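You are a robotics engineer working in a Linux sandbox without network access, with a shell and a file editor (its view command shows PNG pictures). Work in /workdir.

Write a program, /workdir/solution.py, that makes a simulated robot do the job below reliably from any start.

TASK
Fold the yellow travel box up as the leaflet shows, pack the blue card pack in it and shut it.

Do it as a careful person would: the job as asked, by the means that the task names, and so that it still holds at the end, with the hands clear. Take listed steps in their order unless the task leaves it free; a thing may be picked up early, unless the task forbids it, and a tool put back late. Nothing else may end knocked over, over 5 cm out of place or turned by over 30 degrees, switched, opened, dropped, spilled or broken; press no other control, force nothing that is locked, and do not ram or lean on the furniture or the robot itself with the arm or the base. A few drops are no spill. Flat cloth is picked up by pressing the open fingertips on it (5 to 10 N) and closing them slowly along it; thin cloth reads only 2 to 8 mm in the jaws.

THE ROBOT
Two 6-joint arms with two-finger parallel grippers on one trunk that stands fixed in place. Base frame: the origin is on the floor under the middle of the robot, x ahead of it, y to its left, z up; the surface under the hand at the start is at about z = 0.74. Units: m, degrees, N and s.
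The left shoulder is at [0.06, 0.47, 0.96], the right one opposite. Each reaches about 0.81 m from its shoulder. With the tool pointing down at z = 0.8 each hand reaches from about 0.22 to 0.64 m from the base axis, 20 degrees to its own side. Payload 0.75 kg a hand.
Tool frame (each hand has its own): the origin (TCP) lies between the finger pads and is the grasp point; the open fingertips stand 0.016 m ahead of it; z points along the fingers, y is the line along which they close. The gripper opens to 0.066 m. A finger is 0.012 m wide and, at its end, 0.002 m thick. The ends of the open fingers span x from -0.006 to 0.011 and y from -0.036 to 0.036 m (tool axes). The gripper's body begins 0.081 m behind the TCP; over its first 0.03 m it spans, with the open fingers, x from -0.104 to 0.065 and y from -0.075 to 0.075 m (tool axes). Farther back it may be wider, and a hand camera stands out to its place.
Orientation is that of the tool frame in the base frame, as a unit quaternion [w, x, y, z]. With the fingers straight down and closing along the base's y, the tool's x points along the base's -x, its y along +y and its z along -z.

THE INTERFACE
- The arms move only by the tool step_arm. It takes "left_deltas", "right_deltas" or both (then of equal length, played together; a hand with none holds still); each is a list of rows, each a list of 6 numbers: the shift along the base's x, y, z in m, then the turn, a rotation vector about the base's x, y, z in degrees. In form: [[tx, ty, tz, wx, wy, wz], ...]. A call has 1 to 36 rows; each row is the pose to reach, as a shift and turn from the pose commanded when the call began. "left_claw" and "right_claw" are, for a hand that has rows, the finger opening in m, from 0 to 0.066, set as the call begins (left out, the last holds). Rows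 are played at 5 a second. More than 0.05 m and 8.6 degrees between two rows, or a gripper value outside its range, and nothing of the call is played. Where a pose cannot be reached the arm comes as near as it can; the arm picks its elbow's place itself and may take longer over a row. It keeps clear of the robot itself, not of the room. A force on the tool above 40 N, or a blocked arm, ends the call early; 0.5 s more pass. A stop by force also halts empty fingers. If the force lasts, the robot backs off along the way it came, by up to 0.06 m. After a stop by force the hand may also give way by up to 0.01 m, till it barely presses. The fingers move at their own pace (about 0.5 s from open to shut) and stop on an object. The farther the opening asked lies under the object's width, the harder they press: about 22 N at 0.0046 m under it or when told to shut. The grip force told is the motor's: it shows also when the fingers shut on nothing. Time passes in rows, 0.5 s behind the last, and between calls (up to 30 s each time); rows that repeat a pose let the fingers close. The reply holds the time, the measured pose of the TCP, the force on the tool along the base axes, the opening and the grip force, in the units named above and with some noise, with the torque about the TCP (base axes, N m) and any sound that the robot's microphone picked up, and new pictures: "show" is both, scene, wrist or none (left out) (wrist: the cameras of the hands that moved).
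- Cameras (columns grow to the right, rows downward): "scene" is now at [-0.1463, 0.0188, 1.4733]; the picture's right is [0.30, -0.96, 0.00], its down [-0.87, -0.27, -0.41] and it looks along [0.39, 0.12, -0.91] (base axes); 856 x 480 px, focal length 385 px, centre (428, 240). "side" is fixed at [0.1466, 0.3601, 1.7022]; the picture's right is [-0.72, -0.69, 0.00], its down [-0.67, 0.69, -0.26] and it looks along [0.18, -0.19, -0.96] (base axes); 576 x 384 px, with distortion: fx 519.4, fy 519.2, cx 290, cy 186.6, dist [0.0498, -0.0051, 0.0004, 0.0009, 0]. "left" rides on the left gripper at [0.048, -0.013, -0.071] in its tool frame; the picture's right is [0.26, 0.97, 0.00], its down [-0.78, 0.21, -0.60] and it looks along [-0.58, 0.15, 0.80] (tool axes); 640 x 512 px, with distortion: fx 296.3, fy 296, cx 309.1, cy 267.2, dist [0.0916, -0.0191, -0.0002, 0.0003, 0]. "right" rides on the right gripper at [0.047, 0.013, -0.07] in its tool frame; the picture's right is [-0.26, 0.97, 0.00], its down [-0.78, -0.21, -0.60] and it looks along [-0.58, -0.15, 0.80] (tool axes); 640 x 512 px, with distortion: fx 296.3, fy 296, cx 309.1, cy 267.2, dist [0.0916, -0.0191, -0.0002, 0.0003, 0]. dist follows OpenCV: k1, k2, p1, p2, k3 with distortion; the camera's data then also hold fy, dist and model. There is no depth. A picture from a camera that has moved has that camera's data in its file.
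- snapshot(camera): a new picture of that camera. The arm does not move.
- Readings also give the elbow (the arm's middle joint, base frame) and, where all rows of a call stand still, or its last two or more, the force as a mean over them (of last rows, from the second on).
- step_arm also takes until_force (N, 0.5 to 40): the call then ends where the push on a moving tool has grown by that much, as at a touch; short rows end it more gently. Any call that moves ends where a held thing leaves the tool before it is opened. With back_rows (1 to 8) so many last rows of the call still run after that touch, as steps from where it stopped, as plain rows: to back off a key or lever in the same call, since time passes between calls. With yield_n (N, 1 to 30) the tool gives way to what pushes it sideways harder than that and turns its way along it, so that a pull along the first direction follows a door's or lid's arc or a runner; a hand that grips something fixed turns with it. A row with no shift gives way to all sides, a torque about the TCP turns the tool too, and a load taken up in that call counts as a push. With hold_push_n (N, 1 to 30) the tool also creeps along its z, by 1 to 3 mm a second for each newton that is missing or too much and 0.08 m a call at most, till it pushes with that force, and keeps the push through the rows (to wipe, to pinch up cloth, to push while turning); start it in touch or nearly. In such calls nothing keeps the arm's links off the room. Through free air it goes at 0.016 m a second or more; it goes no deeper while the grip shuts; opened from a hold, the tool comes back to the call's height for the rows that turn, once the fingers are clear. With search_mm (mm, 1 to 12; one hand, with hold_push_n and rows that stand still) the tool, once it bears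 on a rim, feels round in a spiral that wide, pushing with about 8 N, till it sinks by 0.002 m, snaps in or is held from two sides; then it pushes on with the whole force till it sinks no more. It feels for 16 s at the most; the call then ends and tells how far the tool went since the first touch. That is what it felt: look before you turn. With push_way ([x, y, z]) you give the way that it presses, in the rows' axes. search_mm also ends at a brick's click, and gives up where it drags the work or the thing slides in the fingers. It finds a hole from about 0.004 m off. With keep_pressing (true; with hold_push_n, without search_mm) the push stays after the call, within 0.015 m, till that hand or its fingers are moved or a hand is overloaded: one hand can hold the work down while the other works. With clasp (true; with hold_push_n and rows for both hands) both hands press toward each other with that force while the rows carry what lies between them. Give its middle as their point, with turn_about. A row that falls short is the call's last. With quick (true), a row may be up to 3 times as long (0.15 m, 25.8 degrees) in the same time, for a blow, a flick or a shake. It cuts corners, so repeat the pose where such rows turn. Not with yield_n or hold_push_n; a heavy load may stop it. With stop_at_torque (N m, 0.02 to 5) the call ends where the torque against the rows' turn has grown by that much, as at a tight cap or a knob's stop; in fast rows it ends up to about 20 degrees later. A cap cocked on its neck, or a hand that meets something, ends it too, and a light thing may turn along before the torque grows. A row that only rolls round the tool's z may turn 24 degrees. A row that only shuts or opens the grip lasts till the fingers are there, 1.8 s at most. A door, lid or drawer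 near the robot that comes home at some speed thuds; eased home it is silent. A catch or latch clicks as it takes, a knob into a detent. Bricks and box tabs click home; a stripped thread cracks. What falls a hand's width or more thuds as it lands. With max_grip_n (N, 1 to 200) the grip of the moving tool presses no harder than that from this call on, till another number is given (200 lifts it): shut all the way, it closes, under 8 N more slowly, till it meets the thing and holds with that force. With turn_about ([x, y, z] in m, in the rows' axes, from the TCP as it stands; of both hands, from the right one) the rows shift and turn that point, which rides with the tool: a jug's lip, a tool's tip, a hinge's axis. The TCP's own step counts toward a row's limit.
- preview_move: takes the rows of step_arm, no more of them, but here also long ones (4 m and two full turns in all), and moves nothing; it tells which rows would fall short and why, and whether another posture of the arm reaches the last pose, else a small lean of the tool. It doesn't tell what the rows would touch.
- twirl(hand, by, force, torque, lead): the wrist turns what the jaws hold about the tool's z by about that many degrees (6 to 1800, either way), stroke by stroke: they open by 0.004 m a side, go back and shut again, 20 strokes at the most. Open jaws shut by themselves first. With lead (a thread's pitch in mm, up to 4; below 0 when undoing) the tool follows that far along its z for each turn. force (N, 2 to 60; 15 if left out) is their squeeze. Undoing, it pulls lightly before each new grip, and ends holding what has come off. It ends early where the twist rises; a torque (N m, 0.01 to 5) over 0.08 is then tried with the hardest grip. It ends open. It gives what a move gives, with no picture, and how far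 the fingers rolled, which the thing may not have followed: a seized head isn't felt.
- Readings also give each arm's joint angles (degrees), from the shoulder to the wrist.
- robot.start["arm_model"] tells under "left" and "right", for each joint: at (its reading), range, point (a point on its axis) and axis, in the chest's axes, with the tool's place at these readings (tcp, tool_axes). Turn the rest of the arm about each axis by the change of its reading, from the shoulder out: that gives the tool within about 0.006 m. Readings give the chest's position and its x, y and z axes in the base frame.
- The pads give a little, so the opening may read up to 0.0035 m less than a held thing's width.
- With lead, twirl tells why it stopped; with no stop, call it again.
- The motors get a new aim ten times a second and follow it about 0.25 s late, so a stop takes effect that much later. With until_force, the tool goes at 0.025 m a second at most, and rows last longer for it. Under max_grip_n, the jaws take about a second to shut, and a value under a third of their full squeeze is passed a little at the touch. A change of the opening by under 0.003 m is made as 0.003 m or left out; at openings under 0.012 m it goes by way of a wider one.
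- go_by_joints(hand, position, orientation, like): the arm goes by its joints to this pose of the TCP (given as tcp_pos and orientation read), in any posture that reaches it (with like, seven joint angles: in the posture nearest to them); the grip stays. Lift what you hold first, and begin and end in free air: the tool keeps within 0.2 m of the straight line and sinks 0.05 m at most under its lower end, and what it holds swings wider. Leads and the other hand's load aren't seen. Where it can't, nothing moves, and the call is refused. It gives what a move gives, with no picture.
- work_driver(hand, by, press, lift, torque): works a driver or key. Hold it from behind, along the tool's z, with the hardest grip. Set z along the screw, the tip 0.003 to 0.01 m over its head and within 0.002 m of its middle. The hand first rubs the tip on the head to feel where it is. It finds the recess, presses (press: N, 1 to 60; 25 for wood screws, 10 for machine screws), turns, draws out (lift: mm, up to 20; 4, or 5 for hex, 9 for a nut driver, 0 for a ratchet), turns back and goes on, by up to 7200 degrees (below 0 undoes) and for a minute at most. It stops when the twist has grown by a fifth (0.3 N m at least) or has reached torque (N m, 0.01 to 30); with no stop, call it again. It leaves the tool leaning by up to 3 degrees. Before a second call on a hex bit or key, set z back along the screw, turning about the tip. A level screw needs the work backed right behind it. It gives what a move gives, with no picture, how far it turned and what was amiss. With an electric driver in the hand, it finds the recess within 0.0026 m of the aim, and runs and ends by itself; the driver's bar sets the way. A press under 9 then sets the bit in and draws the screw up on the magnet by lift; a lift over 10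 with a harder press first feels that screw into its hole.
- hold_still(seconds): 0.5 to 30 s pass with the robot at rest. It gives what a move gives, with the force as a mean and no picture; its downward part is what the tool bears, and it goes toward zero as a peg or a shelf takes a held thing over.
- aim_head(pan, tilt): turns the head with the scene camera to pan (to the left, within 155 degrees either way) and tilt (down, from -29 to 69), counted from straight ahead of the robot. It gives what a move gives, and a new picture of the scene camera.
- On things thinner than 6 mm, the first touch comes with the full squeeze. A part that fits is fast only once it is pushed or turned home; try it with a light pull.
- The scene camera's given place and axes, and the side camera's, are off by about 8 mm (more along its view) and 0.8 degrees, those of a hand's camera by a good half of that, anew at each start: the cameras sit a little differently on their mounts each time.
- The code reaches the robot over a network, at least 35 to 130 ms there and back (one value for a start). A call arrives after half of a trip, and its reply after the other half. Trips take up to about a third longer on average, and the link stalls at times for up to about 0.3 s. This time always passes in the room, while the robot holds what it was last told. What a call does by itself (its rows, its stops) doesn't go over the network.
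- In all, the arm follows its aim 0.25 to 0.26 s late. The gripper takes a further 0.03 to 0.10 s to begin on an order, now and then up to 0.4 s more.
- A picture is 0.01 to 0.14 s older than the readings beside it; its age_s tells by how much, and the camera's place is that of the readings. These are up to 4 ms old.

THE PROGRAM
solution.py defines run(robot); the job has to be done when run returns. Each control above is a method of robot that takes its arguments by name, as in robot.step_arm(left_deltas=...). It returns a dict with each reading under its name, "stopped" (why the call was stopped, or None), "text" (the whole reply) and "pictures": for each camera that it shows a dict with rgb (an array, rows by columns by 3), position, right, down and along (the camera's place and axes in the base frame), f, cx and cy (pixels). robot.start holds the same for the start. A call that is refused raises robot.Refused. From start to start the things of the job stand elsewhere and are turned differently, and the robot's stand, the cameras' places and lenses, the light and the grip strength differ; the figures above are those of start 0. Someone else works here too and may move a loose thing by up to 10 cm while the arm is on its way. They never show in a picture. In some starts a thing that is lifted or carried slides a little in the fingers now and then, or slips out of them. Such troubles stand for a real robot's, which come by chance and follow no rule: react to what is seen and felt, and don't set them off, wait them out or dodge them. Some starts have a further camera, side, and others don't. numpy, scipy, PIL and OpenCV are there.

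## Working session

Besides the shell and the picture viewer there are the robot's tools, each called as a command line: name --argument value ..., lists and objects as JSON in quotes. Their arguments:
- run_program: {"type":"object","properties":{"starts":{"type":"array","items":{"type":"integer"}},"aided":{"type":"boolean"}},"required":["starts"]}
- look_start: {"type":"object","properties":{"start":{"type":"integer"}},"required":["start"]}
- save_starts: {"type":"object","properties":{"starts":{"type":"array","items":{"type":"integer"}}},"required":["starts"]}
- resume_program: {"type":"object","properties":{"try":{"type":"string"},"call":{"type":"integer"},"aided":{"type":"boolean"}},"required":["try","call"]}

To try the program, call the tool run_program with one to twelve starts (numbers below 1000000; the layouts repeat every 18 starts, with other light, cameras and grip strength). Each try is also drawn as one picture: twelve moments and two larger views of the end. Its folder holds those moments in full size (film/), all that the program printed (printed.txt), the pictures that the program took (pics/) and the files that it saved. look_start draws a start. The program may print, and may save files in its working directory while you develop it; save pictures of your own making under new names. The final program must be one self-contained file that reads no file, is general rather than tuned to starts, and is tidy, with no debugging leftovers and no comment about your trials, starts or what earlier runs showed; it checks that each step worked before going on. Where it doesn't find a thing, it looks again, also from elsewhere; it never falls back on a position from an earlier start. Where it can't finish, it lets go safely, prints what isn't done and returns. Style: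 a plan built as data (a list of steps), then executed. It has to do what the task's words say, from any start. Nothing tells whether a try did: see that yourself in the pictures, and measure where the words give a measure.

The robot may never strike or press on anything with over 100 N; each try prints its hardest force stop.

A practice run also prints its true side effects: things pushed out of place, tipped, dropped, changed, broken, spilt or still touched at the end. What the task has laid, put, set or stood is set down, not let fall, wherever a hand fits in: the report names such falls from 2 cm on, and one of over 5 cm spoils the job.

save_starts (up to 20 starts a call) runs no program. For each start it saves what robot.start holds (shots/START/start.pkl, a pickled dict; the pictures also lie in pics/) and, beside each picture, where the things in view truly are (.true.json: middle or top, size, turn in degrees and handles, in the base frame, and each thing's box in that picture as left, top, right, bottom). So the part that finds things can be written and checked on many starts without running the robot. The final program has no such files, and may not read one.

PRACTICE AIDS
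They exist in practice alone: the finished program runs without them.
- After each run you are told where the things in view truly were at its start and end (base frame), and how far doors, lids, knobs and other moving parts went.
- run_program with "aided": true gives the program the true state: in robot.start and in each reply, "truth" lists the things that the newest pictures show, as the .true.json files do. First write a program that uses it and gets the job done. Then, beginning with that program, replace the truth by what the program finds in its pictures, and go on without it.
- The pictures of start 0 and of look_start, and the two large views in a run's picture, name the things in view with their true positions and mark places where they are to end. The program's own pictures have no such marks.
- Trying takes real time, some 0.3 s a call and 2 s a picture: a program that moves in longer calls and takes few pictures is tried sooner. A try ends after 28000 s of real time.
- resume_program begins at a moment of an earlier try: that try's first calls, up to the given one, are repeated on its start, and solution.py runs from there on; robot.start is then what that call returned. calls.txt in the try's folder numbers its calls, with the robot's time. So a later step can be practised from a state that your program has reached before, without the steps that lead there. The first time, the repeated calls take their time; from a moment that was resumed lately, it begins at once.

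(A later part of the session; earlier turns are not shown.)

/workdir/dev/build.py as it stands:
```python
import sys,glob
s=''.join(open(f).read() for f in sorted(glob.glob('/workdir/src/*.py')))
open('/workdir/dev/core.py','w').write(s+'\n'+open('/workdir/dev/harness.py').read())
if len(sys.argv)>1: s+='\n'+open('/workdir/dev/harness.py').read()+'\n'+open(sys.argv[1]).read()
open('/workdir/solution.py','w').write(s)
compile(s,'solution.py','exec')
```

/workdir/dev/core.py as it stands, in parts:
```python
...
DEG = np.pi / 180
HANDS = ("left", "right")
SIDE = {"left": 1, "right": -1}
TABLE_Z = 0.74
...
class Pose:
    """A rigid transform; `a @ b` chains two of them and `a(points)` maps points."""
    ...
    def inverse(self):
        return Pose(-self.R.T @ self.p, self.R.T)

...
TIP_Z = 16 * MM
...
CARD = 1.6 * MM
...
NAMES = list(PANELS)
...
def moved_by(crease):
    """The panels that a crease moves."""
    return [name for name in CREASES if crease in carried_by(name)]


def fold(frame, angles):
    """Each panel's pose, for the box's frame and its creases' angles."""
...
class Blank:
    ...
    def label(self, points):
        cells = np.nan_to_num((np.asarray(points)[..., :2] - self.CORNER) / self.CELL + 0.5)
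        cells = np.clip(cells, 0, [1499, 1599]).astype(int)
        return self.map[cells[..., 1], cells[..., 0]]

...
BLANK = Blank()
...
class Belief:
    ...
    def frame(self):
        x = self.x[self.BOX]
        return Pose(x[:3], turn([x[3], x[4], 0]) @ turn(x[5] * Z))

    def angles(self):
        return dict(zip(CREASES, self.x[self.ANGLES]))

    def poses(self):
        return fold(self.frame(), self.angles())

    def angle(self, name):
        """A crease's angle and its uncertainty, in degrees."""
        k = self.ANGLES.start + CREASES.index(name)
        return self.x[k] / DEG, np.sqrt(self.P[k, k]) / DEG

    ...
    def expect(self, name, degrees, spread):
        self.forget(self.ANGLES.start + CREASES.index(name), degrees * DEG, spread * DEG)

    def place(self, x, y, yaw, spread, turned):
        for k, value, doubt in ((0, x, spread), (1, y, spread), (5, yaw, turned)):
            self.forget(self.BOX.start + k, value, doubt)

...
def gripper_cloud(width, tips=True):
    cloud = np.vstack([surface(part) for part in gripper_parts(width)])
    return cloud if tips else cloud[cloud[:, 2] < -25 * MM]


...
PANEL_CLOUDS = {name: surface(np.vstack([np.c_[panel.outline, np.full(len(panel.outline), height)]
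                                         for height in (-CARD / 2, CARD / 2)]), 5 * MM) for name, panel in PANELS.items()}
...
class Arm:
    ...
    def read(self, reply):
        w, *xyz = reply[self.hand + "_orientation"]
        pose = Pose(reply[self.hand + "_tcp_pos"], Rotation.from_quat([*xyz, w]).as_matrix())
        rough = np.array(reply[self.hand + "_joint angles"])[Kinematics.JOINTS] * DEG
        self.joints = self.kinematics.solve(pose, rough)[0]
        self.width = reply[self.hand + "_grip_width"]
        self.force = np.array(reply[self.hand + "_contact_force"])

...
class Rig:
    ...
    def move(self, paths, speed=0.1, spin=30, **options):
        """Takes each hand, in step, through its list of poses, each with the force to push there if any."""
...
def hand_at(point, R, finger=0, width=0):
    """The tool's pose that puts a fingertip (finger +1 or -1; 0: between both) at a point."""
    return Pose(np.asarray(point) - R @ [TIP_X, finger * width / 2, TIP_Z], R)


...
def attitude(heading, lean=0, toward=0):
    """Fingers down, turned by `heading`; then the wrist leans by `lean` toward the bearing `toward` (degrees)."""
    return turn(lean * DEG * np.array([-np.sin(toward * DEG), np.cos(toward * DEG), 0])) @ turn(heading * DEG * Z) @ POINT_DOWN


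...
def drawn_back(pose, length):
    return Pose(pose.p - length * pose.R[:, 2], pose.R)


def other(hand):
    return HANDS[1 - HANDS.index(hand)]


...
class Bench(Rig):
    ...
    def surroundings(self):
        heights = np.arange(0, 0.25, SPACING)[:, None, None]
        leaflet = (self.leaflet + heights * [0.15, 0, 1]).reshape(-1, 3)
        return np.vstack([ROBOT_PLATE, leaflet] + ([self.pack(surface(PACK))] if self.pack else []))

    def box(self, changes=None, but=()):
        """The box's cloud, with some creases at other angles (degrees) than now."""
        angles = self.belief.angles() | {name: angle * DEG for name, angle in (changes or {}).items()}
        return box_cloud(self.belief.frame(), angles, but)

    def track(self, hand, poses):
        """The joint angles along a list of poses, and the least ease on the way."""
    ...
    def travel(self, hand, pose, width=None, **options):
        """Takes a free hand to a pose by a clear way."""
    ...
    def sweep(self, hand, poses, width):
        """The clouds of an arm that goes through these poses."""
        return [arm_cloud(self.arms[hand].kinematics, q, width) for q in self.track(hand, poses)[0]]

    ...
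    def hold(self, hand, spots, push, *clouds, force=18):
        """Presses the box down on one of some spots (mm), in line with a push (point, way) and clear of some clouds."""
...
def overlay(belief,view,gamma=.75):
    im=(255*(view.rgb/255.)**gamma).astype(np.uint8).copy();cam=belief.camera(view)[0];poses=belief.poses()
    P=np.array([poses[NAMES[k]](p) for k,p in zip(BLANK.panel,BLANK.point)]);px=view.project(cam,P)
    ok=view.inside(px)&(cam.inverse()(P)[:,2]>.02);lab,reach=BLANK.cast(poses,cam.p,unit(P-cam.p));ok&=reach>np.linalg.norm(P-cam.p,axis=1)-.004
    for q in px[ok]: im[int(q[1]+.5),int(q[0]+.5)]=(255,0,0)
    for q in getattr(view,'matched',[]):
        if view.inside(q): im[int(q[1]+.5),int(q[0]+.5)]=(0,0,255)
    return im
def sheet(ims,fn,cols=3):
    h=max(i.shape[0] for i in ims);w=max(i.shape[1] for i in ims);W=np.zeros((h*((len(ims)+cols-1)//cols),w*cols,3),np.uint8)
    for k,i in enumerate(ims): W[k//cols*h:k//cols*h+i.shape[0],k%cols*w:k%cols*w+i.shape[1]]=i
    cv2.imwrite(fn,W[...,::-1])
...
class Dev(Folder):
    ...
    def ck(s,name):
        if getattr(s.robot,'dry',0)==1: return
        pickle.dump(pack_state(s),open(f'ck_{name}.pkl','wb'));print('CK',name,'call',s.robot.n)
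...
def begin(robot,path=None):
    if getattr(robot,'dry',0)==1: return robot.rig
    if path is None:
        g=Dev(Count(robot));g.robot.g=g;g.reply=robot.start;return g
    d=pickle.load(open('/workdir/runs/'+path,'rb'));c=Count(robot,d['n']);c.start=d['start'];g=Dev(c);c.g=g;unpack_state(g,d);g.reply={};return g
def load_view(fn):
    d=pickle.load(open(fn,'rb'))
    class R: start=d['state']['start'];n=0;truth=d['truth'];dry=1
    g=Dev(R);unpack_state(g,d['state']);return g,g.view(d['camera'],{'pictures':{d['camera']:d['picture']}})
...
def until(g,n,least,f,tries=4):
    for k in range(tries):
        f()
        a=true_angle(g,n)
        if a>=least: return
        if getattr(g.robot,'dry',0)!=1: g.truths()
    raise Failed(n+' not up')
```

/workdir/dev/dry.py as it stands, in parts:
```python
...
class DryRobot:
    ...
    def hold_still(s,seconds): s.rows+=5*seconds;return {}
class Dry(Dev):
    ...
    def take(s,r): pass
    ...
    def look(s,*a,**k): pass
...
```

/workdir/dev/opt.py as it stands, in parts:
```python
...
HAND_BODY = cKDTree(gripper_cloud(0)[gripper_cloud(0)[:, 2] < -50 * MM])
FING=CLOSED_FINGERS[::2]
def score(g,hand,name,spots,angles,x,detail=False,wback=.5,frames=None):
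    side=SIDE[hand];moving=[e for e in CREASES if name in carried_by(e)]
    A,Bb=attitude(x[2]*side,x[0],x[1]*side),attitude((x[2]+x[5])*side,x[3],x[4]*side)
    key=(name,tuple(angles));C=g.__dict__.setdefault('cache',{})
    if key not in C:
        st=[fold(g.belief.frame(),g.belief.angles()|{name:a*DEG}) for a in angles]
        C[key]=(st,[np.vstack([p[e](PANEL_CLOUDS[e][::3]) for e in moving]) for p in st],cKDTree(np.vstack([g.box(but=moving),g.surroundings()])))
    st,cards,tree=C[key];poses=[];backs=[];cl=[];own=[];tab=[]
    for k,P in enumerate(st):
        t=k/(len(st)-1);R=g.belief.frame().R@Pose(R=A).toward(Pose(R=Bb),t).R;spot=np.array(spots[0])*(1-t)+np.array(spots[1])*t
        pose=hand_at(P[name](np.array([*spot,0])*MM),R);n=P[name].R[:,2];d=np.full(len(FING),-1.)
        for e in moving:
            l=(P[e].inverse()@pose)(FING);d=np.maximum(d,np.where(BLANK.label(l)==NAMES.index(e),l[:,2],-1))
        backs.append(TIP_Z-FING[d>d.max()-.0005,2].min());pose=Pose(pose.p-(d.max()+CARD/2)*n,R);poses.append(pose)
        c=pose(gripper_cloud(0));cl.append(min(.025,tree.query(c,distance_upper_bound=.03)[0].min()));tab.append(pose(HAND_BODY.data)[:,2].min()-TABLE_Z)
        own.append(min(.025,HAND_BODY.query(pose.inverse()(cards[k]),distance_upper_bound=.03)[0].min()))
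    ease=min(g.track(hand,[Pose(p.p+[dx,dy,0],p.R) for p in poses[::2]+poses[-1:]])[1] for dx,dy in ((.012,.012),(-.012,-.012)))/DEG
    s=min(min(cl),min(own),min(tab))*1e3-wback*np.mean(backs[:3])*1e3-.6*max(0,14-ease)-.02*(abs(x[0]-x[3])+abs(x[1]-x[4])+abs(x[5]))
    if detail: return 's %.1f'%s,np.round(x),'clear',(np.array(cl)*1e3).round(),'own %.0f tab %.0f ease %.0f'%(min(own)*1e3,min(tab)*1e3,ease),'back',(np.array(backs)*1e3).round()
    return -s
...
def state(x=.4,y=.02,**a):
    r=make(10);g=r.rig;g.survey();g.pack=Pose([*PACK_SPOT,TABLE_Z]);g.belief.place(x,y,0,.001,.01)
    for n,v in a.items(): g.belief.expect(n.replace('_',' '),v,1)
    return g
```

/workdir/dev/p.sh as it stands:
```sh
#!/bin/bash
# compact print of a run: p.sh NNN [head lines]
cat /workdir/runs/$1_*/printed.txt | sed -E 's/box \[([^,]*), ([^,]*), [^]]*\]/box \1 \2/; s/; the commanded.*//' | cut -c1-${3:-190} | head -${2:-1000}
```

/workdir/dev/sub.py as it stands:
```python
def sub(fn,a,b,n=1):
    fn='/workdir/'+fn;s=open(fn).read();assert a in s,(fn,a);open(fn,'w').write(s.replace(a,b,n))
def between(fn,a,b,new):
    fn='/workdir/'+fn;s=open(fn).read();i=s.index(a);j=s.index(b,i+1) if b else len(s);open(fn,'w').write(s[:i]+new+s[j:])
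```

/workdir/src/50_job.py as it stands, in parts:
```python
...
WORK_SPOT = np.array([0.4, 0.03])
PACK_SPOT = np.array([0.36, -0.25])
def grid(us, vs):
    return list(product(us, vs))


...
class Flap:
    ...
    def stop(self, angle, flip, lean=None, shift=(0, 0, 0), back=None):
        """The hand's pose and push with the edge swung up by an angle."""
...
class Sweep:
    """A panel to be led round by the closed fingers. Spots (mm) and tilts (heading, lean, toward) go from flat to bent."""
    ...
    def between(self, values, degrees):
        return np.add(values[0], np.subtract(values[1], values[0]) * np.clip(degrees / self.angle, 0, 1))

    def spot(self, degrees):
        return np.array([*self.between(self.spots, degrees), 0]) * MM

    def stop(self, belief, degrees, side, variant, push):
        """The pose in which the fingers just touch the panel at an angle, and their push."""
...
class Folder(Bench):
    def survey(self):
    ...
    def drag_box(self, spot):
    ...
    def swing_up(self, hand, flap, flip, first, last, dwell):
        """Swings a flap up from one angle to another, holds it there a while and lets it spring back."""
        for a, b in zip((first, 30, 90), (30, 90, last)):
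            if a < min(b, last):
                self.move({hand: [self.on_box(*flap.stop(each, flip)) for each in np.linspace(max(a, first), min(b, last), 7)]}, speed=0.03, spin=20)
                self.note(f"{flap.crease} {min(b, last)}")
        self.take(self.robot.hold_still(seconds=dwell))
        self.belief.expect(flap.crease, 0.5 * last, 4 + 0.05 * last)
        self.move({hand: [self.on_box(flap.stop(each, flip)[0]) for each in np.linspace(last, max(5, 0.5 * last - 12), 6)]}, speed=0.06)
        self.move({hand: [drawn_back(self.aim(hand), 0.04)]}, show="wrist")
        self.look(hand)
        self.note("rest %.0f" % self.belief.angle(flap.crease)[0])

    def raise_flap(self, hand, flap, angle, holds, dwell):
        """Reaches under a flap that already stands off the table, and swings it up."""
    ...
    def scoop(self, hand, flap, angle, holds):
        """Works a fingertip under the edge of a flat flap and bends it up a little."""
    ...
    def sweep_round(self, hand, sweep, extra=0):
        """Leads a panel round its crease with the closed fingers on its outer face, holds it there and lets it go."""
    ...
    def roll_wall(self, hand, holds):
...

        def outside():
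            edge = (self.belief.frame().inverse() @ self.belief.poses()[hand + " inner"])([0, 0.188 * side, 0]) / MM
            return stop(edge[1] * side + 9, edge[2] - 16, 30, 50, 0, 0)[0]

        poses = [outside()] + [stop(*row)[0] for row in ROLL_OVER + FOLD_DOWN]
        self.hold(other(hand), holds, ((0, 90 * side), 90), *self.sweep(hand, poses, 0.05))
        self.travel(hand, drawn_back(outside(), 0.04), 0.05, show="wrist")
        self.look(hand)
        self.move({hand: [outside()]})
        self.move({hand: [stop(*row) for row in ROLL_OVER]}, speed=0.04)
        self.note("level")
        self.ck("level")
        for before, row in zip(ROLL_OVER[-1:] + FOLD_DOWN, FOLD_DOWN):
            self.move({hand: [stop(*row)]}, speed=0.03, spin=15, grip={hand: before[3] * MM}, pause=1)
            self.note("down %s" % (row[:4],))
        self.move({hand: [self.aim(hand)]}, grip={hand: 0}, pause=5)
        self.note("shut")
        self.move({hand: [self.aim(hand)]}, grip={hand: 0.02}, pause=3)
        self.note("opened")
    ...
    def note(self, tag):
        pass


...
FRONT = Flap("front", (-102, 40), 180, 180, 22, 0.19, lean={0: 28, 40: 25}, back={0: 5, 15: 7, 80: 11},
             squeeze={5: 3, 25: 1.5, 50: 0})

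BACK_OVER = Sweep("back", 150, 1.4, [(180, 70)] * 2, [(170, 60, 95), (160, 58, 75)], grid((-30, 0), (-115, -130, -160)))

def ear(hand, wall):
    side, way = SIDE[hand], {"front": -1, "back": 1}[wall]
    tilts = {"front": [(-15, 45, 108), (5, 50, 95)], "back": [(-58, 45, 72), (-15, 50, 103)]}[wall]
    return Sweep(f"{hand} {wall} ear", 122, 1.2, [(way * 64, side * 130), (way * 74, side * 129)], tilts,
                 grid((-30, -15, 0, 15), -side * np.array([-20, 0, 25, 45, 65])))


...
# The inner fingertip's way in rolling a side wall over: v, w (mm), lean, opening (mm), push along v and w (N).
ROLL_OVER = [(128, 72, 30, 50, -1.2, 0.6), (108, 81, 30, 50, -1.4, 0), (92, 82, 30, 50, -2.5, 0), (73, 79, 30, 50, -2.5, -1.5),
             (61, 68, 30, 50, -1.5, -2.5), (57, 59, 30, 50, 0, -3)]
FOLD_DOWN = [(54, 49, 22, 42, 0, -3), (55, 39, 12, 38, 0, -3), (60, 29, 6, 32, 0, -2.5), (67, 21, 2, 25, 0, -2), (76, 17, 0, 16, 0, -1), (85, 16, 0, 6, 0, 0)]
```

```bash
cd /workdir && python3 - <<'E'
import sys;sys.path.insert(0,'dev')
from sub import *
f='src/50_job.py'
sub(f,"        return np.add(values[0], np.subtract(values[1], values[0]) * np.clip(degrees / self.angle, 0, 1))",
"        return np.array([np.interp(degrees, np.linspace(0, self.angle, len(values)), each) for each in np.transpose(values)])")
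E
python3 dev/build.py; cat > dev/opt3.py <<'E'
"""offline search of Sweep tilts with any number of keys"""
from opt import *
from dataclasses import replace
def score3(g,hand,sw,angles,x,detail=False,wback=(.5,0)):
    side=SIDE[hand];name=sw.crease;moving=moved_by(name);sw=replace(sw,tilts=np.reshape(x,(-1,3)))
    key=(name,tuple(angles));C=g.__dict__.setdefault('cache',{})
    if key not in C:
        st=[fold(g.belief.frame(),g.belief.angles()|{name:a*DEG}) for a in angles]
        C[key]=(st,[np.vstack([p[e](PANEL_CLOUDS[e][::3]) for e in moving]) for p in st],cKDTree(np.vstack([g.box(but=moving),g.surroundings()])))
    st,cards,tree=C[key];poses=[];backs=[];cl=[];own=[];tab=[]
    for k,P in enumerate(st):
        hd,le,to=sw.between(sw.tilts,angles[k]);R=g.belief.frame().R@attitude(hd*side,le,to*side)
        pose=hand_at(P[name](sw.spot(angles[k])),R);n=P[name].R[:,2];d=np.full(len(FING),-1.)
        for e in moving:
            l=(P[e].inverse()@pose)(FING);d=np.maximum(d,np.where(BLANK.label(l)==NAMES.index(e),l[:,2],-1))
        backs.append(TIP_Z-FING[d>d.max()-.0005,2].min());pose=Pose(pose.p-(d.max()+CARD/2)*n,R);poses.append(pose)
        c=pose(gripper_cloud(0));cl.append(min(.02,tree.query(c,distance_upper_bound=.03)[0].min()));tab.append(pose(HAND_BODY.data)[:,2].min()-TABLE_Z)
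        own.append(min(.025,HAND_BODY.query(pose.inverse()(cards[k]),distance_upper_bound=.03)[0].min()))
    ease=min(g.track(hand,[Pose(p.p+[dx,dy,0],p.R) for p in poses[::2]+poses[-1:]])[1] for dx,dy in ((.012,.012),(-.012,-.012)))/DEG
    wb=np.linspace(*wback,len(backs));turned=np.abs(np.diff(sw.tilts,axis=0)).sum()
    s=min(min(cl),min(own),min(tab))*1e3+.2*np.mean(cl)*1e3-np.mean(wb*backs)*1e3-.6*max(0,14-ease)-.02*turned
    if detail: return 's %.1f'%s,np.reshape(x,(-1,3)).astype(int).tolist(),'clear',(np.array(cl)*1e3).round(),'own %.0f tab %.0f ease %.0f'%(min(own)*1e3,min(tab)*1e3,ease),'back',(np.array(backs)*1e3).round()
    return -s
def search3(g,hand,sw,angles,span=(40,20,35),seed=0,**k):
    x0=np.ravel(sw.tilts).astype(float);sp=np.tile(span,len(sw.tilts));print('now',*score3(g,hand,sw,angles,x0,True,**k),flush=True)
    r=differential_evolution(lambda x:score3(g,hand,sw,angles,x,**k),list(zip(x0-sp,x0+sp)),x0=x0,popsize=6,maxiter=28,seed=seed,polish=False,tol=0)
    print(hand,sw.crease,*score3(g,hand,sw,angles,np.round(r.x/5)*5,True,**k),flush=True)
E
cat > dev/t9.py <<'E'
from opt3 import *
w=sys.argv[1];A=[-15,10,35,60,80,100,120,135,150]
if w=='front':
    g=state(.405,.03,front=89,back=89,lid=5,left_wing=21)
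    search3(g,'left',Sweep('left front ear',150,1,[(-64,130),(-73,129),(-67,129)],[(-15,45,108),(0,48,100),(0,40,85)],[]),A)
else:
    g=state(.405,.03,front=89,back=89,lid=5,left_wing=21,left_front_ear=88)
    search3(g,'left',Sweep('left back ear',150,1,[(64,130),(73,129),(67,129)],[(-58,45,72),(-30,48,92),(-15,40,110)],[]),A)
E
cd dev; (python3 t9.py front & python3 t9.py back; wait)
```

```text
now s 1.8 [[-15, 45, 108], [0, 48, 100], [0, 40, 85]] clear [20. 20. 20. 20. 20. 20.  9.  4.  1.] own 23 tab 17 ease 23 back [12.  7.  0.  0.  0.  0.  0.  0.  9.]
now s -1.4 [[-58, 45, 72], [-30, 48, 92], [-15, 40, 110]] clear [20. 20. 20. 19. 19.  8.  4.  3.  2.] own 25 tab 19 ease 9 back [11.  6.  6.  0.  0.  0.  0.  0.  2.]
left left front ear s 11.1 [[-40, 50, 100], [0, 50, 110], [20, 45, 85]] clear [20. 20. 20. 20. 20. 20. 20. 15. 11.] own 23 tab 10 ease 23 back [12.  7.  0.  0.  0.  0.  0.  0.  0.]
left left back ear s 4.2 [[-35, 45, 85], [-40, 45, 90], [5, 50, 110]] clear [20. 19. 20. 20. 17.  9.  9.  7.  5.] own 25 tab 8 ease 18 back [18.  9.  6.  0.  0.  0.  0.  0.  0.]
```

```bash
cd /workdir && cat > dev/t9.py <<'E'
from opt3 import *
g=state(.405,.03,front=90,back=40,lid=2,left_wing=21,left_front_ear=-10,right_front_ear=-10)
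search3(g,'left',Sweep('back',155,1,[(180,70),(180,70),(130,68)],[(170,60,95),(165,58,85),(160,45,75)],[]),[32,50,70,90,110,130,145,155],seed=int(sys.argv[1]),wback=(.3,.3))
E
cd dev; (python3 t9.py 0 & python3 t9.py 1; wait); cat f4.py f3.py
```

```text
now s -5.9 [[170, 60, 95], [165, 58, 85], [160, 45, 75]] clear [20. 20. 20. 20. 20. 20. 20. 20.] own 3 tab 12 ease 5 back [48. 48. 34. 30. 12.  0.  0.  0.]
now s -5.9 [[170, 60, 95], [165, 58, 85], [160, 45, 75]] clear [20. 20. 20. 20. 20. 20. 20. 20.] own 3 tab 12 ease 5 back [48. 48. 34. 30. 12.  0.  0.  0.]
left back s 3.3 [[155, 50, 125], [155, 55, 60], [165, 60, 55]] clear [20. 20. 20. 20. 20. 20. 20. 20.] own 10 tab 8 ease 11 back [48. 48. 30.  2.  0.  0.  0.  0.]
left back s 5.0 [[155, 55, 130], [155, 50, 60], [170, 50, 65]] clear [20. 20. 20. 20. 20. 20. 20. 20.] own 10 tab 23 ease 12 back [48. 48. 30. 21.  0.  0.  0.  0.]
def run(robot):
    g=begin(robot,'023_start10/ck_exp.pkl');h='left';b=g.belief
    def stop(a,r=36,off=1,f=0):
        d=np.array([-np.cos(a*DEG),0,np.sin(a*DEG)]);n=np.array([np.sin(a*DEG),0,np.cos(a*DEG)])
        lean=np.interp(a,[40,90,130],[30,10,0])
        p=np.array([-56,45,0])+r*d-off*n
        return g.on_box(hand_at(p*MM,attitude(-90,lean,180),-1,WIDE_OPEN),f*n)
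    last=20
    for a,dwell in ((112,30),(112,30),(112,60),(112,60),(112,120)):
        g.move({h:[stop(x,f=3*(x>40)) for x in np.linspace(last,a,8)]},speed=.05)
        for k in range(dwell//30): g.robot.hold_still(seconds=30)
        g.note(f'at {a} {dwell}')
        last=55
        g.move({h:[stop(x) for x in np.linspace(a,last,8)]},speed=.05);g.note(f'rest')
    g.move({h:[raised(g.aim(h),.05)]});g.view('scene');g.truths();t=g.robot.truth['yellow travel box'];b.place(*t['centre'][:2],(t['yaw']+90)*DEG,3*MM,1*DEG);g.look(h);g.ck('front')
    # ear
    w=.044;R=attitude(-90,30,90)
    def ear(a,r=35,width=w):
        P=b.poses()['front'];p=np.array([-56-18,88.4+r*np.cos(a*DEG),r*np.sin(a*DEG)])*MM
        return hand_at(P(p),b.frame().R@R,1,width)
    g.travel(h,drawn_back(ear(-20),.05),w);g.move({h:[ear(-20)]});g.note('ear start');last=-20
    for a in (45,90,143):
        g.move({h:[ear(x) for x in np.linspace(last,a,6)]},speed=.05);g.note(f'ear {a}');last=a
    g.move({h:[g.aim(h)]},grip={h:0},pause=4);g.note('crimp')
    g.move({h:[g.aim(h)]},grip={h:w},pause=4);g.move({h:[drawn_back(g.aim(h),.06)]},speed=.05);g.note('away');g.truths();g.ck('ear')
    g.robot.hold_still(seconds=10);g.note('later')
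def lift(g,h,flaps,angles,notes,tries=3):
    flap,flip=g.plan_lift(h,flaps,angles)
    for k in range(tries):
        depth=g.scoop(h,flap,flip);last=4
        for a in notes:
            g.move({h:[g.on_box(*flap.stop(x,flip)) for x in np.linspace(last,a,5)[1:]]},speed=.02 if a<=20 else .04,spin=20);g.note(f'{a}');last=a
            t=g.robot.truth.get(flap.crease)
            if t and t['now']<a*.3 and a>10: break
        else: return flap,flip
        g.move({h:[drawn_back(g.aim(h),.02)]})
    raise Failed('no lift')
def run(robot):
    g=begin(robot,'018_start10/ck_placed.pkl')
    h='left';flap,flip=lift(g,h,[(0,wing_flap(1),1),(.003,wing_flap(1),-1)],[0,12,30,50,70,90],[20,55,90],2)
    g.move({h:[g.on_box(flap.stop(x,flip)[0]) for x in (80,70,60)]},speed=.04)
    g.move({h:[drawn_back(g.aim(h),.05)]});g.note('away','scene');g.truths();g.ck('back')
    flap,flip=lift(g,h,[(0,front_flap(55),1),(.003,front_flap(55),-1)],[0,30,60,90],[20,55,90],3)
    g.move({h:[g.on_box(flap.stop(x,flip)[0]) for x in (80,70,60)]},speed=.04)
    g.move({h:[drawn_back(g.aim(h),.05)]});g.note('away','scene');g.truths();g.ck('front')
```

```bash
cd /workdir && python3 - <<'E'
import sys,re;sys.path.insert(0,'dev')
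from sub import *
f='src/50_job.py'
between(f,"BACK_OVER = ","\n\n\ndef ear",'''BACK_OVER = Sweep("back", 158, 2, [(180, 70), (180, 70), (130, 68)], [(160, 58, 105), (160, 55, 72), (168, 50, 66)],
                  grid((-30, 0), (-115, -130, -160)), rest=0.57)''')
between(f,"    tilts = {","                 grid((-30, -15",'''    tilts = {"front": [(-25, 46, 104), (0, 48, 108), (20, 45, 85)], "back": [(-50, 45, 78), (-40, 45, 90), (5, 47, 110)]}[wall]
    return Sweep(f"{hand} {wall} ear", 148, 1.2, [(way * u, side * v) for u, v in ((64, 130), (74, 129), (68, 129))], tilts,
''')
between(f,"        def outside():","        self.note(\"level\")",'''        poses = [stop(*row)[0] for row in ROLL_OVER + FOLD_DOWN]
        self.hold(other(hand), holds, ((0, 90 * side), 90), *self.sweep(hand, poses, 0.05))
        self.travel(hand, drawn_back(poses[0], 0.06), 0.05, show="wrist")
        self.look(hand)
        self.move({hand: [stop(*ROLL_OVER[0])]})
        self.move({hand: [stop(*row) for row in ROLL_OVER]}, speed=0.04)
''')
sub(f,"ROLL_OVER = [(128, 72, 30, 50, -1.2, 0.6), (108, 81,","ROLL_OVER = [(165, 44, 30, 50, 0, 0), (146, 62, 30, 50, -1, 0.6), (128, 73, 30, 50, -1.2, 0.6), (108, 81,")
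s=open('/workdir/'+f).read()
s=re.sub(r'        self.note\("(edge|nudged|dropped|second) .*\n','',s)
s=s.replace('''                self.note(f"{flap.crease} {min(b, last)}")\n''','').replace('''        self.take(self.robot.hold_still(seconds=dwell))\n''','''        self.take(self.robot.hold_still(seconds=dwell))\n        self.note(flap.crease)\n''')
open('/workdir/'+f,'w').write(s)
E
cat > dev/f5.py <<'E'
def run(robot):
    g=begin(robot,'029_start10/ck_back1.pkl');dry=getattr(robot,'dry',0)==1
    if dry:
        g.survey();g.belief.place(.335,.06,0,.001,.01);g.pack=Pose([*PACK_SPOT,TABLE_Z])
        for n,a in (('back',44),('lid',2),('left wing',21)): g.belief.expect(n,a,1)
    g.drag_box(WORK_SPOT)
    until(g,'front',15,lambda:g.scoop('left',FRONT,60,grid((-15,5,25),(40,20,0,-20,-40))));g.ck('front1')
    g.raise_flap('left',FRONT,157,grid((5,20,35),(0,-25,-45,-65)),15);g.ck('front')
    g.sweep_round('left',BACK_OVER);g.ck('back')
    for h in HANDS:
        for w in ('front','back'): g.sweep_round(h,ear(h,w));g.ck(h+'_'+w)
E
python3 dev/build.py dev/f5.py && python3 dev/dry.py dev/f5.py 10
```

```text
== layout 10
  chose left clear 21 cost 1.2 ease 9 tip [  0. 150.   1.] lean 15 to 160 cube 134
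  chose right clear 25 cost 0.5 ease 26 tip [   0. -150.    1.] lean 0 to -180 cube -90
  chose left clear 25 cost 4.0 ease 29 [-1]
  chose right clear 16 cost 12.3 ease 20 tip [ 25. -40.   1.] lean 30 to -90 cube 139 
  chose left clear 25 cost 4.0 ease 28 [-1]
  chose right clear 16 cost 6.7 ease 19 tip [ 35. -45.   1.] lean 30 to -90 cube 139 
  chose left clear 25 cost 2.4 ease 16 (0, 0, 12)
  chose right clear 21 cost 13.1 ease 28 tip [ -30. -160.    1.] lean 30 to -55 cube 137 
  chose left clear 8 cost 0.0 ease 22 (0, 0, 0)
  chose right clear 18 cost 4.3 ease 21 tip [-15. -25.   1.] lean 15 to -125 cube -1 
  chose left clear 3 cost 0.0 ease 16 (0, 0, 0)
  chose right clear 18 cost -0.7 ease 21 tip [-15. -25.   1.] lean 15 to -125 cube -1 stays
  chose right clear 7 cost 1.8 ease 10 (0, -6, 0)
  chose left clear 18 cost 4.3 ease 24 tip [-15.  25.   1.] lean 15 to 125 cube 1 
  chose right clear 4 cost 1.8 ease 17 (0, 6, 0)
  chose left clear 18 cost -0.7 ease 24 tip [-15.  25.   1.] lean 15 to 125 cube 1 stays
   calls 63 robot time 253 cpu 27
```

resume_program --try "029_start10" --call 61 --aided true

```text
start 10: the program ran to its end; ended at 439 s after 88 calls; force stops 0; side effects: travel box is still touched; picture: runs/039_start10/film.png
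truly, at the start (base frame, m): yellow travel box middle [0.398, 0.168, 0.741], turned -76.0 degrees; blue card pack middle [0.419, -0.208, 0.752], turned -86.0 degrees; yellow travel box inside top [0.402, 0.169, 0.742], turned -76.0 degrees; yellow travel box left outer wall middle [0.37, 0.279, 0.741], turned to -0.0 degrees (shut 90.0, open 0.0); yellow travel box left front ear middle [0.295, 0.258, 0.741], turned to -0.0 degrees (shut 90.0, open 0.0); yellow travel box left wall top middle [0.364, 0.304, 0.741], turned to 0.0 degrees (shut 90.0, open 0.0); yellow travel box left inner wall middle [0.357, 0.329, 0.741], turned to 0.0 degrees (shut 90.0, open 0.0); yellow travel box front wall middle [0.322, 0.149, 0.741], turned to 0.0 degrees (shut 90.0, open 0.0); yellow travel box left back ear middle [0.446, 0.297, 0.741], turned to 0.0 degrees (shut 90.0, open 0.0); yellow travel box back wall middle [0.475, 0.188, 0.741], turned to -0.0 degrees (shut 90.0, open 0.0); yellow travel box right front ear middle [0.351, 0.04, 0.741], turned to -0.0 degrees (shut 90.0, open 0.0); yellow travel box left lid wing middle [0.529, 0.305, 0.741], turned to 0.0 degrees (shut 90.0, open 0.0); yellow travel box right inner wall middle [0.439, 0.008, 0.741], turned to 0.0 degrees (shut 90.0, open 0.0); yellow travel box right wall top middle [0.433, 0.033, 0.741], turned to 0.0 degrees (shut 90.0, open 0.0); yellow travel box right outer wall middle [0.427, 0.058, 0.741], turned to 0.0 degrees (shut 90.0, open 0.0); yellow travel box lid middle [0.551, 0.208, 0.741], turned to -0.0 degrees (shut 90.0, open 0.0)
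truly, at the end (base frame, m): yellow travel box middle [0.415, 0.034, 0.741], turned -96.0 degrees; blue card pack middle [0.36, -0.25, 0.752], turned -86.0 degrees; yellow travel box inside top [0.419, 0.034, 0.742], turned -96.0 degrees; yellow travel box front wall middle [0.358, 0.04, 0.764], turned to 86.2 degrees (shut 90.0, open 0.0); yellow travel box right inner wall middle [0.397, -0.131, 0.741], turned to 0.6 degrees (shut 90.0, open 0.0); yellow travel box right wall top middle [0.4, -0.105, 0.741], turned to -0.4 degrees (shut 90.0, open 0.0); yellow travel box right outer wall middle [0.403, -0.08, 0.741], turned to 0.1 degrees (shut 90.0, open 0.0); yellow travel box left outer wall middle [0.428, 0.148, 0.741], turned to 0.5 degrees (shut 90.0, open 0.0); yellow travel box right back ear middle [0.478, -0.086, 0.752], turned to -1.5 degrees (shut 90.0, open 0.0); yellow travel box back wall middle [0.491, 0.026, 0.753], turned to 31.9 degrees (shut 90.0, open 0.0); yellow travel box left front ear middle [0.36, 0.151, 0.762], turned to -23.9 degrees (shut 90.0, open 0.0); yellow travel box left wall top middle [0.43, 0.174, 0.741], turned to 0.1 degrees (shut 90.0, open 0.0); yellow travel box right front ear middle [0.336, -0.069, 0.762], turned to -24.0 degrees (shut 90.0, open 0.0); yellow travel box left back ear middle [0.502, 0.138, 0.752], turned to -1.1 degrees (shut 90.0, open 0.0); yellow travel box right lid wing middle [0.549, -0.081, 0.796], turned to 0.5 degrees (shut 90.0, open 0.0); yellow travel box left inner wall middle [0.433, 0.199, 0.742], turned to 0.1 degrees (shut 90.0, open 0.0)
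truly, parts that move: yellow travel box left outer wall turns from 90 (shut) to 0 (open) degrees: -0 at the start, -0 to 1 on the way, 0.5 at the end; yellow travel box left front ear turns from 90 (shut) to 0 (open) degrees: -0 at the start, -45.3 to 0.3 on the way, -23.9 at the end; yellow travel box left wall top turns from 90 (shut) to 0 (open) degrees: 0 at the start, 0 to 0.3 on the way, 0.1 at the end; yellow travel box left inner wall turns from 90 (shut) to 0 (open) degrees: 0 at the start, 0 to 0.3 on the way, 0.1 at the end; yellow travel box front wall turns from 90 (shut) to 0 (open) degrees: 0 at the start, 0 to 153.4 on the way, 86.2 at the end; yellow travel box left back ear turns from 90 (shut) to 0 (open) degrees: 0 at the start, -1.9 to 0.1 on the way, -1.1 at the end; yellow travel box back wall turns from 90 (shut) to 0 (open) degrees: -0 at the start, -0 to 44.4 on the way, 31.9 at the end; yellow travel box right front ear turns from 90 (shut) to 0 (open) degrees: -0 at the start, -45.3 to 0.1 on the way, -24 at the end
o -55 cube 137 
[5] back: tip [-13.4  66.4  26.8] f [-1.  2.  2.] w 0 box [0.413, 0.033, 0.741] -6 t0 back=32 front=92 lfe=-24 lo=1 lw=15 rfe=-24 ri=1 ro=-1 | bel 413 40 -5 seen 0 0.00
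[6] back 90±5: tip [102.6 121.3 149.8] f [ 5. -1. -1.] w 0 box [0.413, 0.033, 0.741] -6 t0 front=92 lo=1 lw=15 lid=-2 rfe=-24 ri=1 ro=-1 rw=0 | bel 413 39 -5 seen 47 0.31
CK back call 109
  chose left clear 11 cost 0.0 ease 25 (0, 0, 0)
  chose right clear 17 cost 4.0 ease 14 tip [  0. -25.   1.] lean 15 to -160 cube -1 
[7] left front ear: tip [-29.4  53.9   9. ] f [-2.  0. -0.] w 0 box [0.414, 0.033, 0.741] -6 t0 back=32 front=87 lfe=-24 lo=1 lid=-2 rfe=-24 ri=1 | bel 413 39 -6 seen 111 0.68
[8] left front ear 89±6: tip [-36.5 147.4  54.5] f [ 2. -1. -2.] w 0 box [0.414, 0.033, 0.741] -6 t0 back=32 front=87 lfe=-24 lo=1 lid=-2 rfe=-24 ri=1 | bel 412 40 -6 seen 104 0.56
CK left_front call 121
  chose left clear 7 cost 1.8 ease 15 (0, 6, 0)
  chose right clear 17 cost -1.0 ease 14 tip [  0. -25.   1.] lean 15 to -160 cube -1 stays
[9] left back ear: tip [25.  55.4 11.6] f [-1.  1.  1.] w 0 box [0.414, 0.033, 0.741] -6 t0 back=33 front=87 lbe=-2 lfe=-24 lo=1 lw=15 lid=-1 rfe=-24 | bel 413 40 -5 seen 74 0.47
[10] left back ear 89±6: tip [ 16.9 153.4  53. ] f [ 3. -1. -2.] w 0 box [0.414, 0.033, 0.741] -6 t0 back=33 front=87 lbe=-2 lfe=-24 lo=1 lw=15 rfe=-24 ri=1 | bel 413 40 -5 seen 145 0.50
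CK left_back call 129
  chose right clear 11 cost 0.0 ease 13 (0, 0, 0)
  chose left clear 17 cost 4.0 ease 26 tip [ 0. 25.  1.] lean 15 to 160 cube 1 
[11] right front ear: tip [-31.7 -55.3   9.9] f [-2. -1.  0.] w 0 box [0.415, 0.034, 0.741] -6 t0 back=33 front=86 lbe=-2 lfe=-24 lo=0 lid=-1 rfe=-24 ri=1 | bel 414 41 -5 seen 64 0.60
[12] right front ear 89±6: tip [ -37.6 -147.7   56.4] f [ 1.  2. -2.] w 0 box [0.415, 0.034, 0.741] -6 t0 back=33 front=86 lbe=-2 lfe=-24 lo=0 lid=-1 rfe=-24 ri=1 | bel 414 42 -4 seen 63 0.43
CK right_front call 141
  chose right clear 7 cost 1.8 ease 13 (0, 6, 0)
  chose left clear 17 cost -1.0 ease 26 tip [ 0. 25.  1.] lean 15 to 160 cube 1 stays
[13] right back ear: tip [ 28.6 -54.2  12.1] f [-1. -1.  1.] w 0 box [0.415, 0.034, 0.741] -6 t0 back=32 front=86 lbe=-1 lfe=-24 lo=0 lid=-1 rbe=-2 rfe=-24 ri=1 rw=0 | bel 414 42 -5 seen 51 0.39
[14] right back ear 89±6: tip [  18.4 -154.6   54.2] f [ 2.  1. -2.] w 0 box [0.415, 0.034, 0.741] -6 t0 back=32 front=86 lbe=-1 lfe=-24 lo=0 rbe=-2 rfe=-24 ri=1 rw=0 | bel 414 42 -5 seen 77 0.52
CK right_back call 149
```

```bash
cd /workdir && dev/p.sh 039 20 170
```

```text
  chose left clear 24 cost 4.1 ease 11 tip [  0. 115.   1.] lean 15 to 160 cube 46
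  chose right clear 25 cost 0.5 ease 26 tip [   0. -150.    1.] lean 0 to -180 cube -90
  chose left clear 25 cost 4.0 ease 29 [-1]
  chose right clear 16 cost 12.3 ease 20 tip [ 25. -40.   1.] lean 30 to -90 cube 139 
[0] wedged 2.6 -1.2 1.8: tip [-100.8   37.4    0.8] f [-4.  3.  5.] w 66 box 0.402 0.026 -1 t0 back=40 front=6 lid=-0 rw=1 | bel 401 32 -1 seen 170 0.81
[1] front: tip [-70.3  38.   35.2] f [-3.  0. -4.] w 66 box 0.403 0.026 -2 t0 back=40 front=66 lid=-0 rw=1 | bel 401 32 -1 seen 170 0.81
[2] rest 34: tip [-117.    36.6   44.4] f [ 1. -3. -2.] w 66 box 0.403 0.026 -2 t0 back=40 front=34 lid=-0 rw=1 | bel 404 33 -1 seen 215 0.77
CK front1 call 85
  chose left clear 25 cost 4.0 ease 29 [-1]
  chose right clear 16 cost 6.7 ease 19 tip [ 35. -45.   1.] lean 30 to -90 cube 139 
[3] front: tip [-12.8  39.8  18.2] f [-8.  3.  5.] w 66 box 0.412 0.031 -6 t0 back=41 front=153 lfe=-45 lo=1 lid=-1 rfe=-45 ro=1 rw=1 | bel 405 35 -2 seen 235 0.82
[4] rest 92: tip [-96.2  30.7  67.9] f [ 2. -4. -1.] w 66 box 0.412 0.031 -6 t0 back=41 front=92 lfe=-24 lo=1 lid=-1 rfe=-24 ro=1 rw=1 | bel 413 38 -5 seen 214 0.73
CK front call 98
  chose left clear 25 cost 2.4 ease 8 (0, 0, 12)
  chose right clear 20 cost 13.1 ease 29 tip [ -30. -160.    1.] lean 30 to -55 cube 137 
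[5] back: tip [-13.4  66.4  26.8] f [-1.  2.  2.] w 0 box 0.413 0.033 -6 t0 back=32 front=92 lfe=-24 lo=1 lw=15 rfe=-24 ri=1 ro=-1 | bel 413 40 -5 seen 0 0.00
[6] back 90±5: tip [102.6 121.3 149.8] f [ 5. -1. -1.] w 0 box 0.413 0.033 -6 t0 front=92 lo=1 lw=15 lid=-2 rfe=-24 ri=1 ro=-1 rw=0 | bel 413 39 -5 seen 47 0.31
CK back call 109
  chose left clear 11 cost 0.0 ease 25 (0, 0, 0)
  chose right clear 17 cost 4.0 ease 14 tip [  0. -25.   1.] lean 15 to -160 cube -1 
```

```bash
cd /workdir && ls runs/039_start10/views | tr '\n' ' '; python3 - <<'E'
import sys;sys.path.insert(0,'dev')
from core import *
ims=[]
for fn in sorted(glob.glob('runs/039_start10/views/*')):
    n=int(os.path.basename(fn)[:3])
    if 96<=n<=104:
        g,v=load_view(fn);print(n,v.camera,{k:'%.0f±%.0f'%g.belief.angle(k) for k in ('back','lid','left wing','front','left front ear')});ims.append(overlay(g.belief,v)[::-1,::-1])
sheet(ims[-3:],'/tmp/a.png',3)
E
```

```text
064_left.pkl 065_right.pkl 068_left.pkl 068_right.pkl 069_right.pkl 071_left.pkl 077_left.pkl 078_left.pkl 082_left.pkl 084_left.pkl 085_left.pkl 087_right.pkl 089_left.pkl 095_left.pkl 097_left.pkl 098_left.pkl 100_right.pkl 102_left.pkl 106_left.pkl 108_left.pkl 109_left.pkl 112_right.pkl 114_left.pkl 118_left.pkl 120_left.pkl 121_left.pkl 122_left.pkl 126_left.pkl 128_left.pkl 129_left.pkl 132_left.pkl 134_right.pkl 138_right.pkl 140_right.pkl 141_right.pkl 142_right.pkl 146_right.pkl 148_right.pkl 149_right.pkl 97 left {'back': '46±0', 'lid': '-0±0', 'left wing': '13±1', 'front': '78±12', 'left front ear': '-0±0'}
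98 left {'back': '46±0', 'lid': '-0±0', 'left wing': '13±1', 'front': '92±1', 'left front ear': '-0±0'}
100 right {'back': '46±0', 'lid': '-0±0', 'left wing': '13±1', 'front': '92±1', 'left front ear': '-0±0'}
102 left {'back': '46±0', 'lid': '-0±0', 'left wing': '13±1', 'front': '92±1', 'left front ear': '-0±0'}
```

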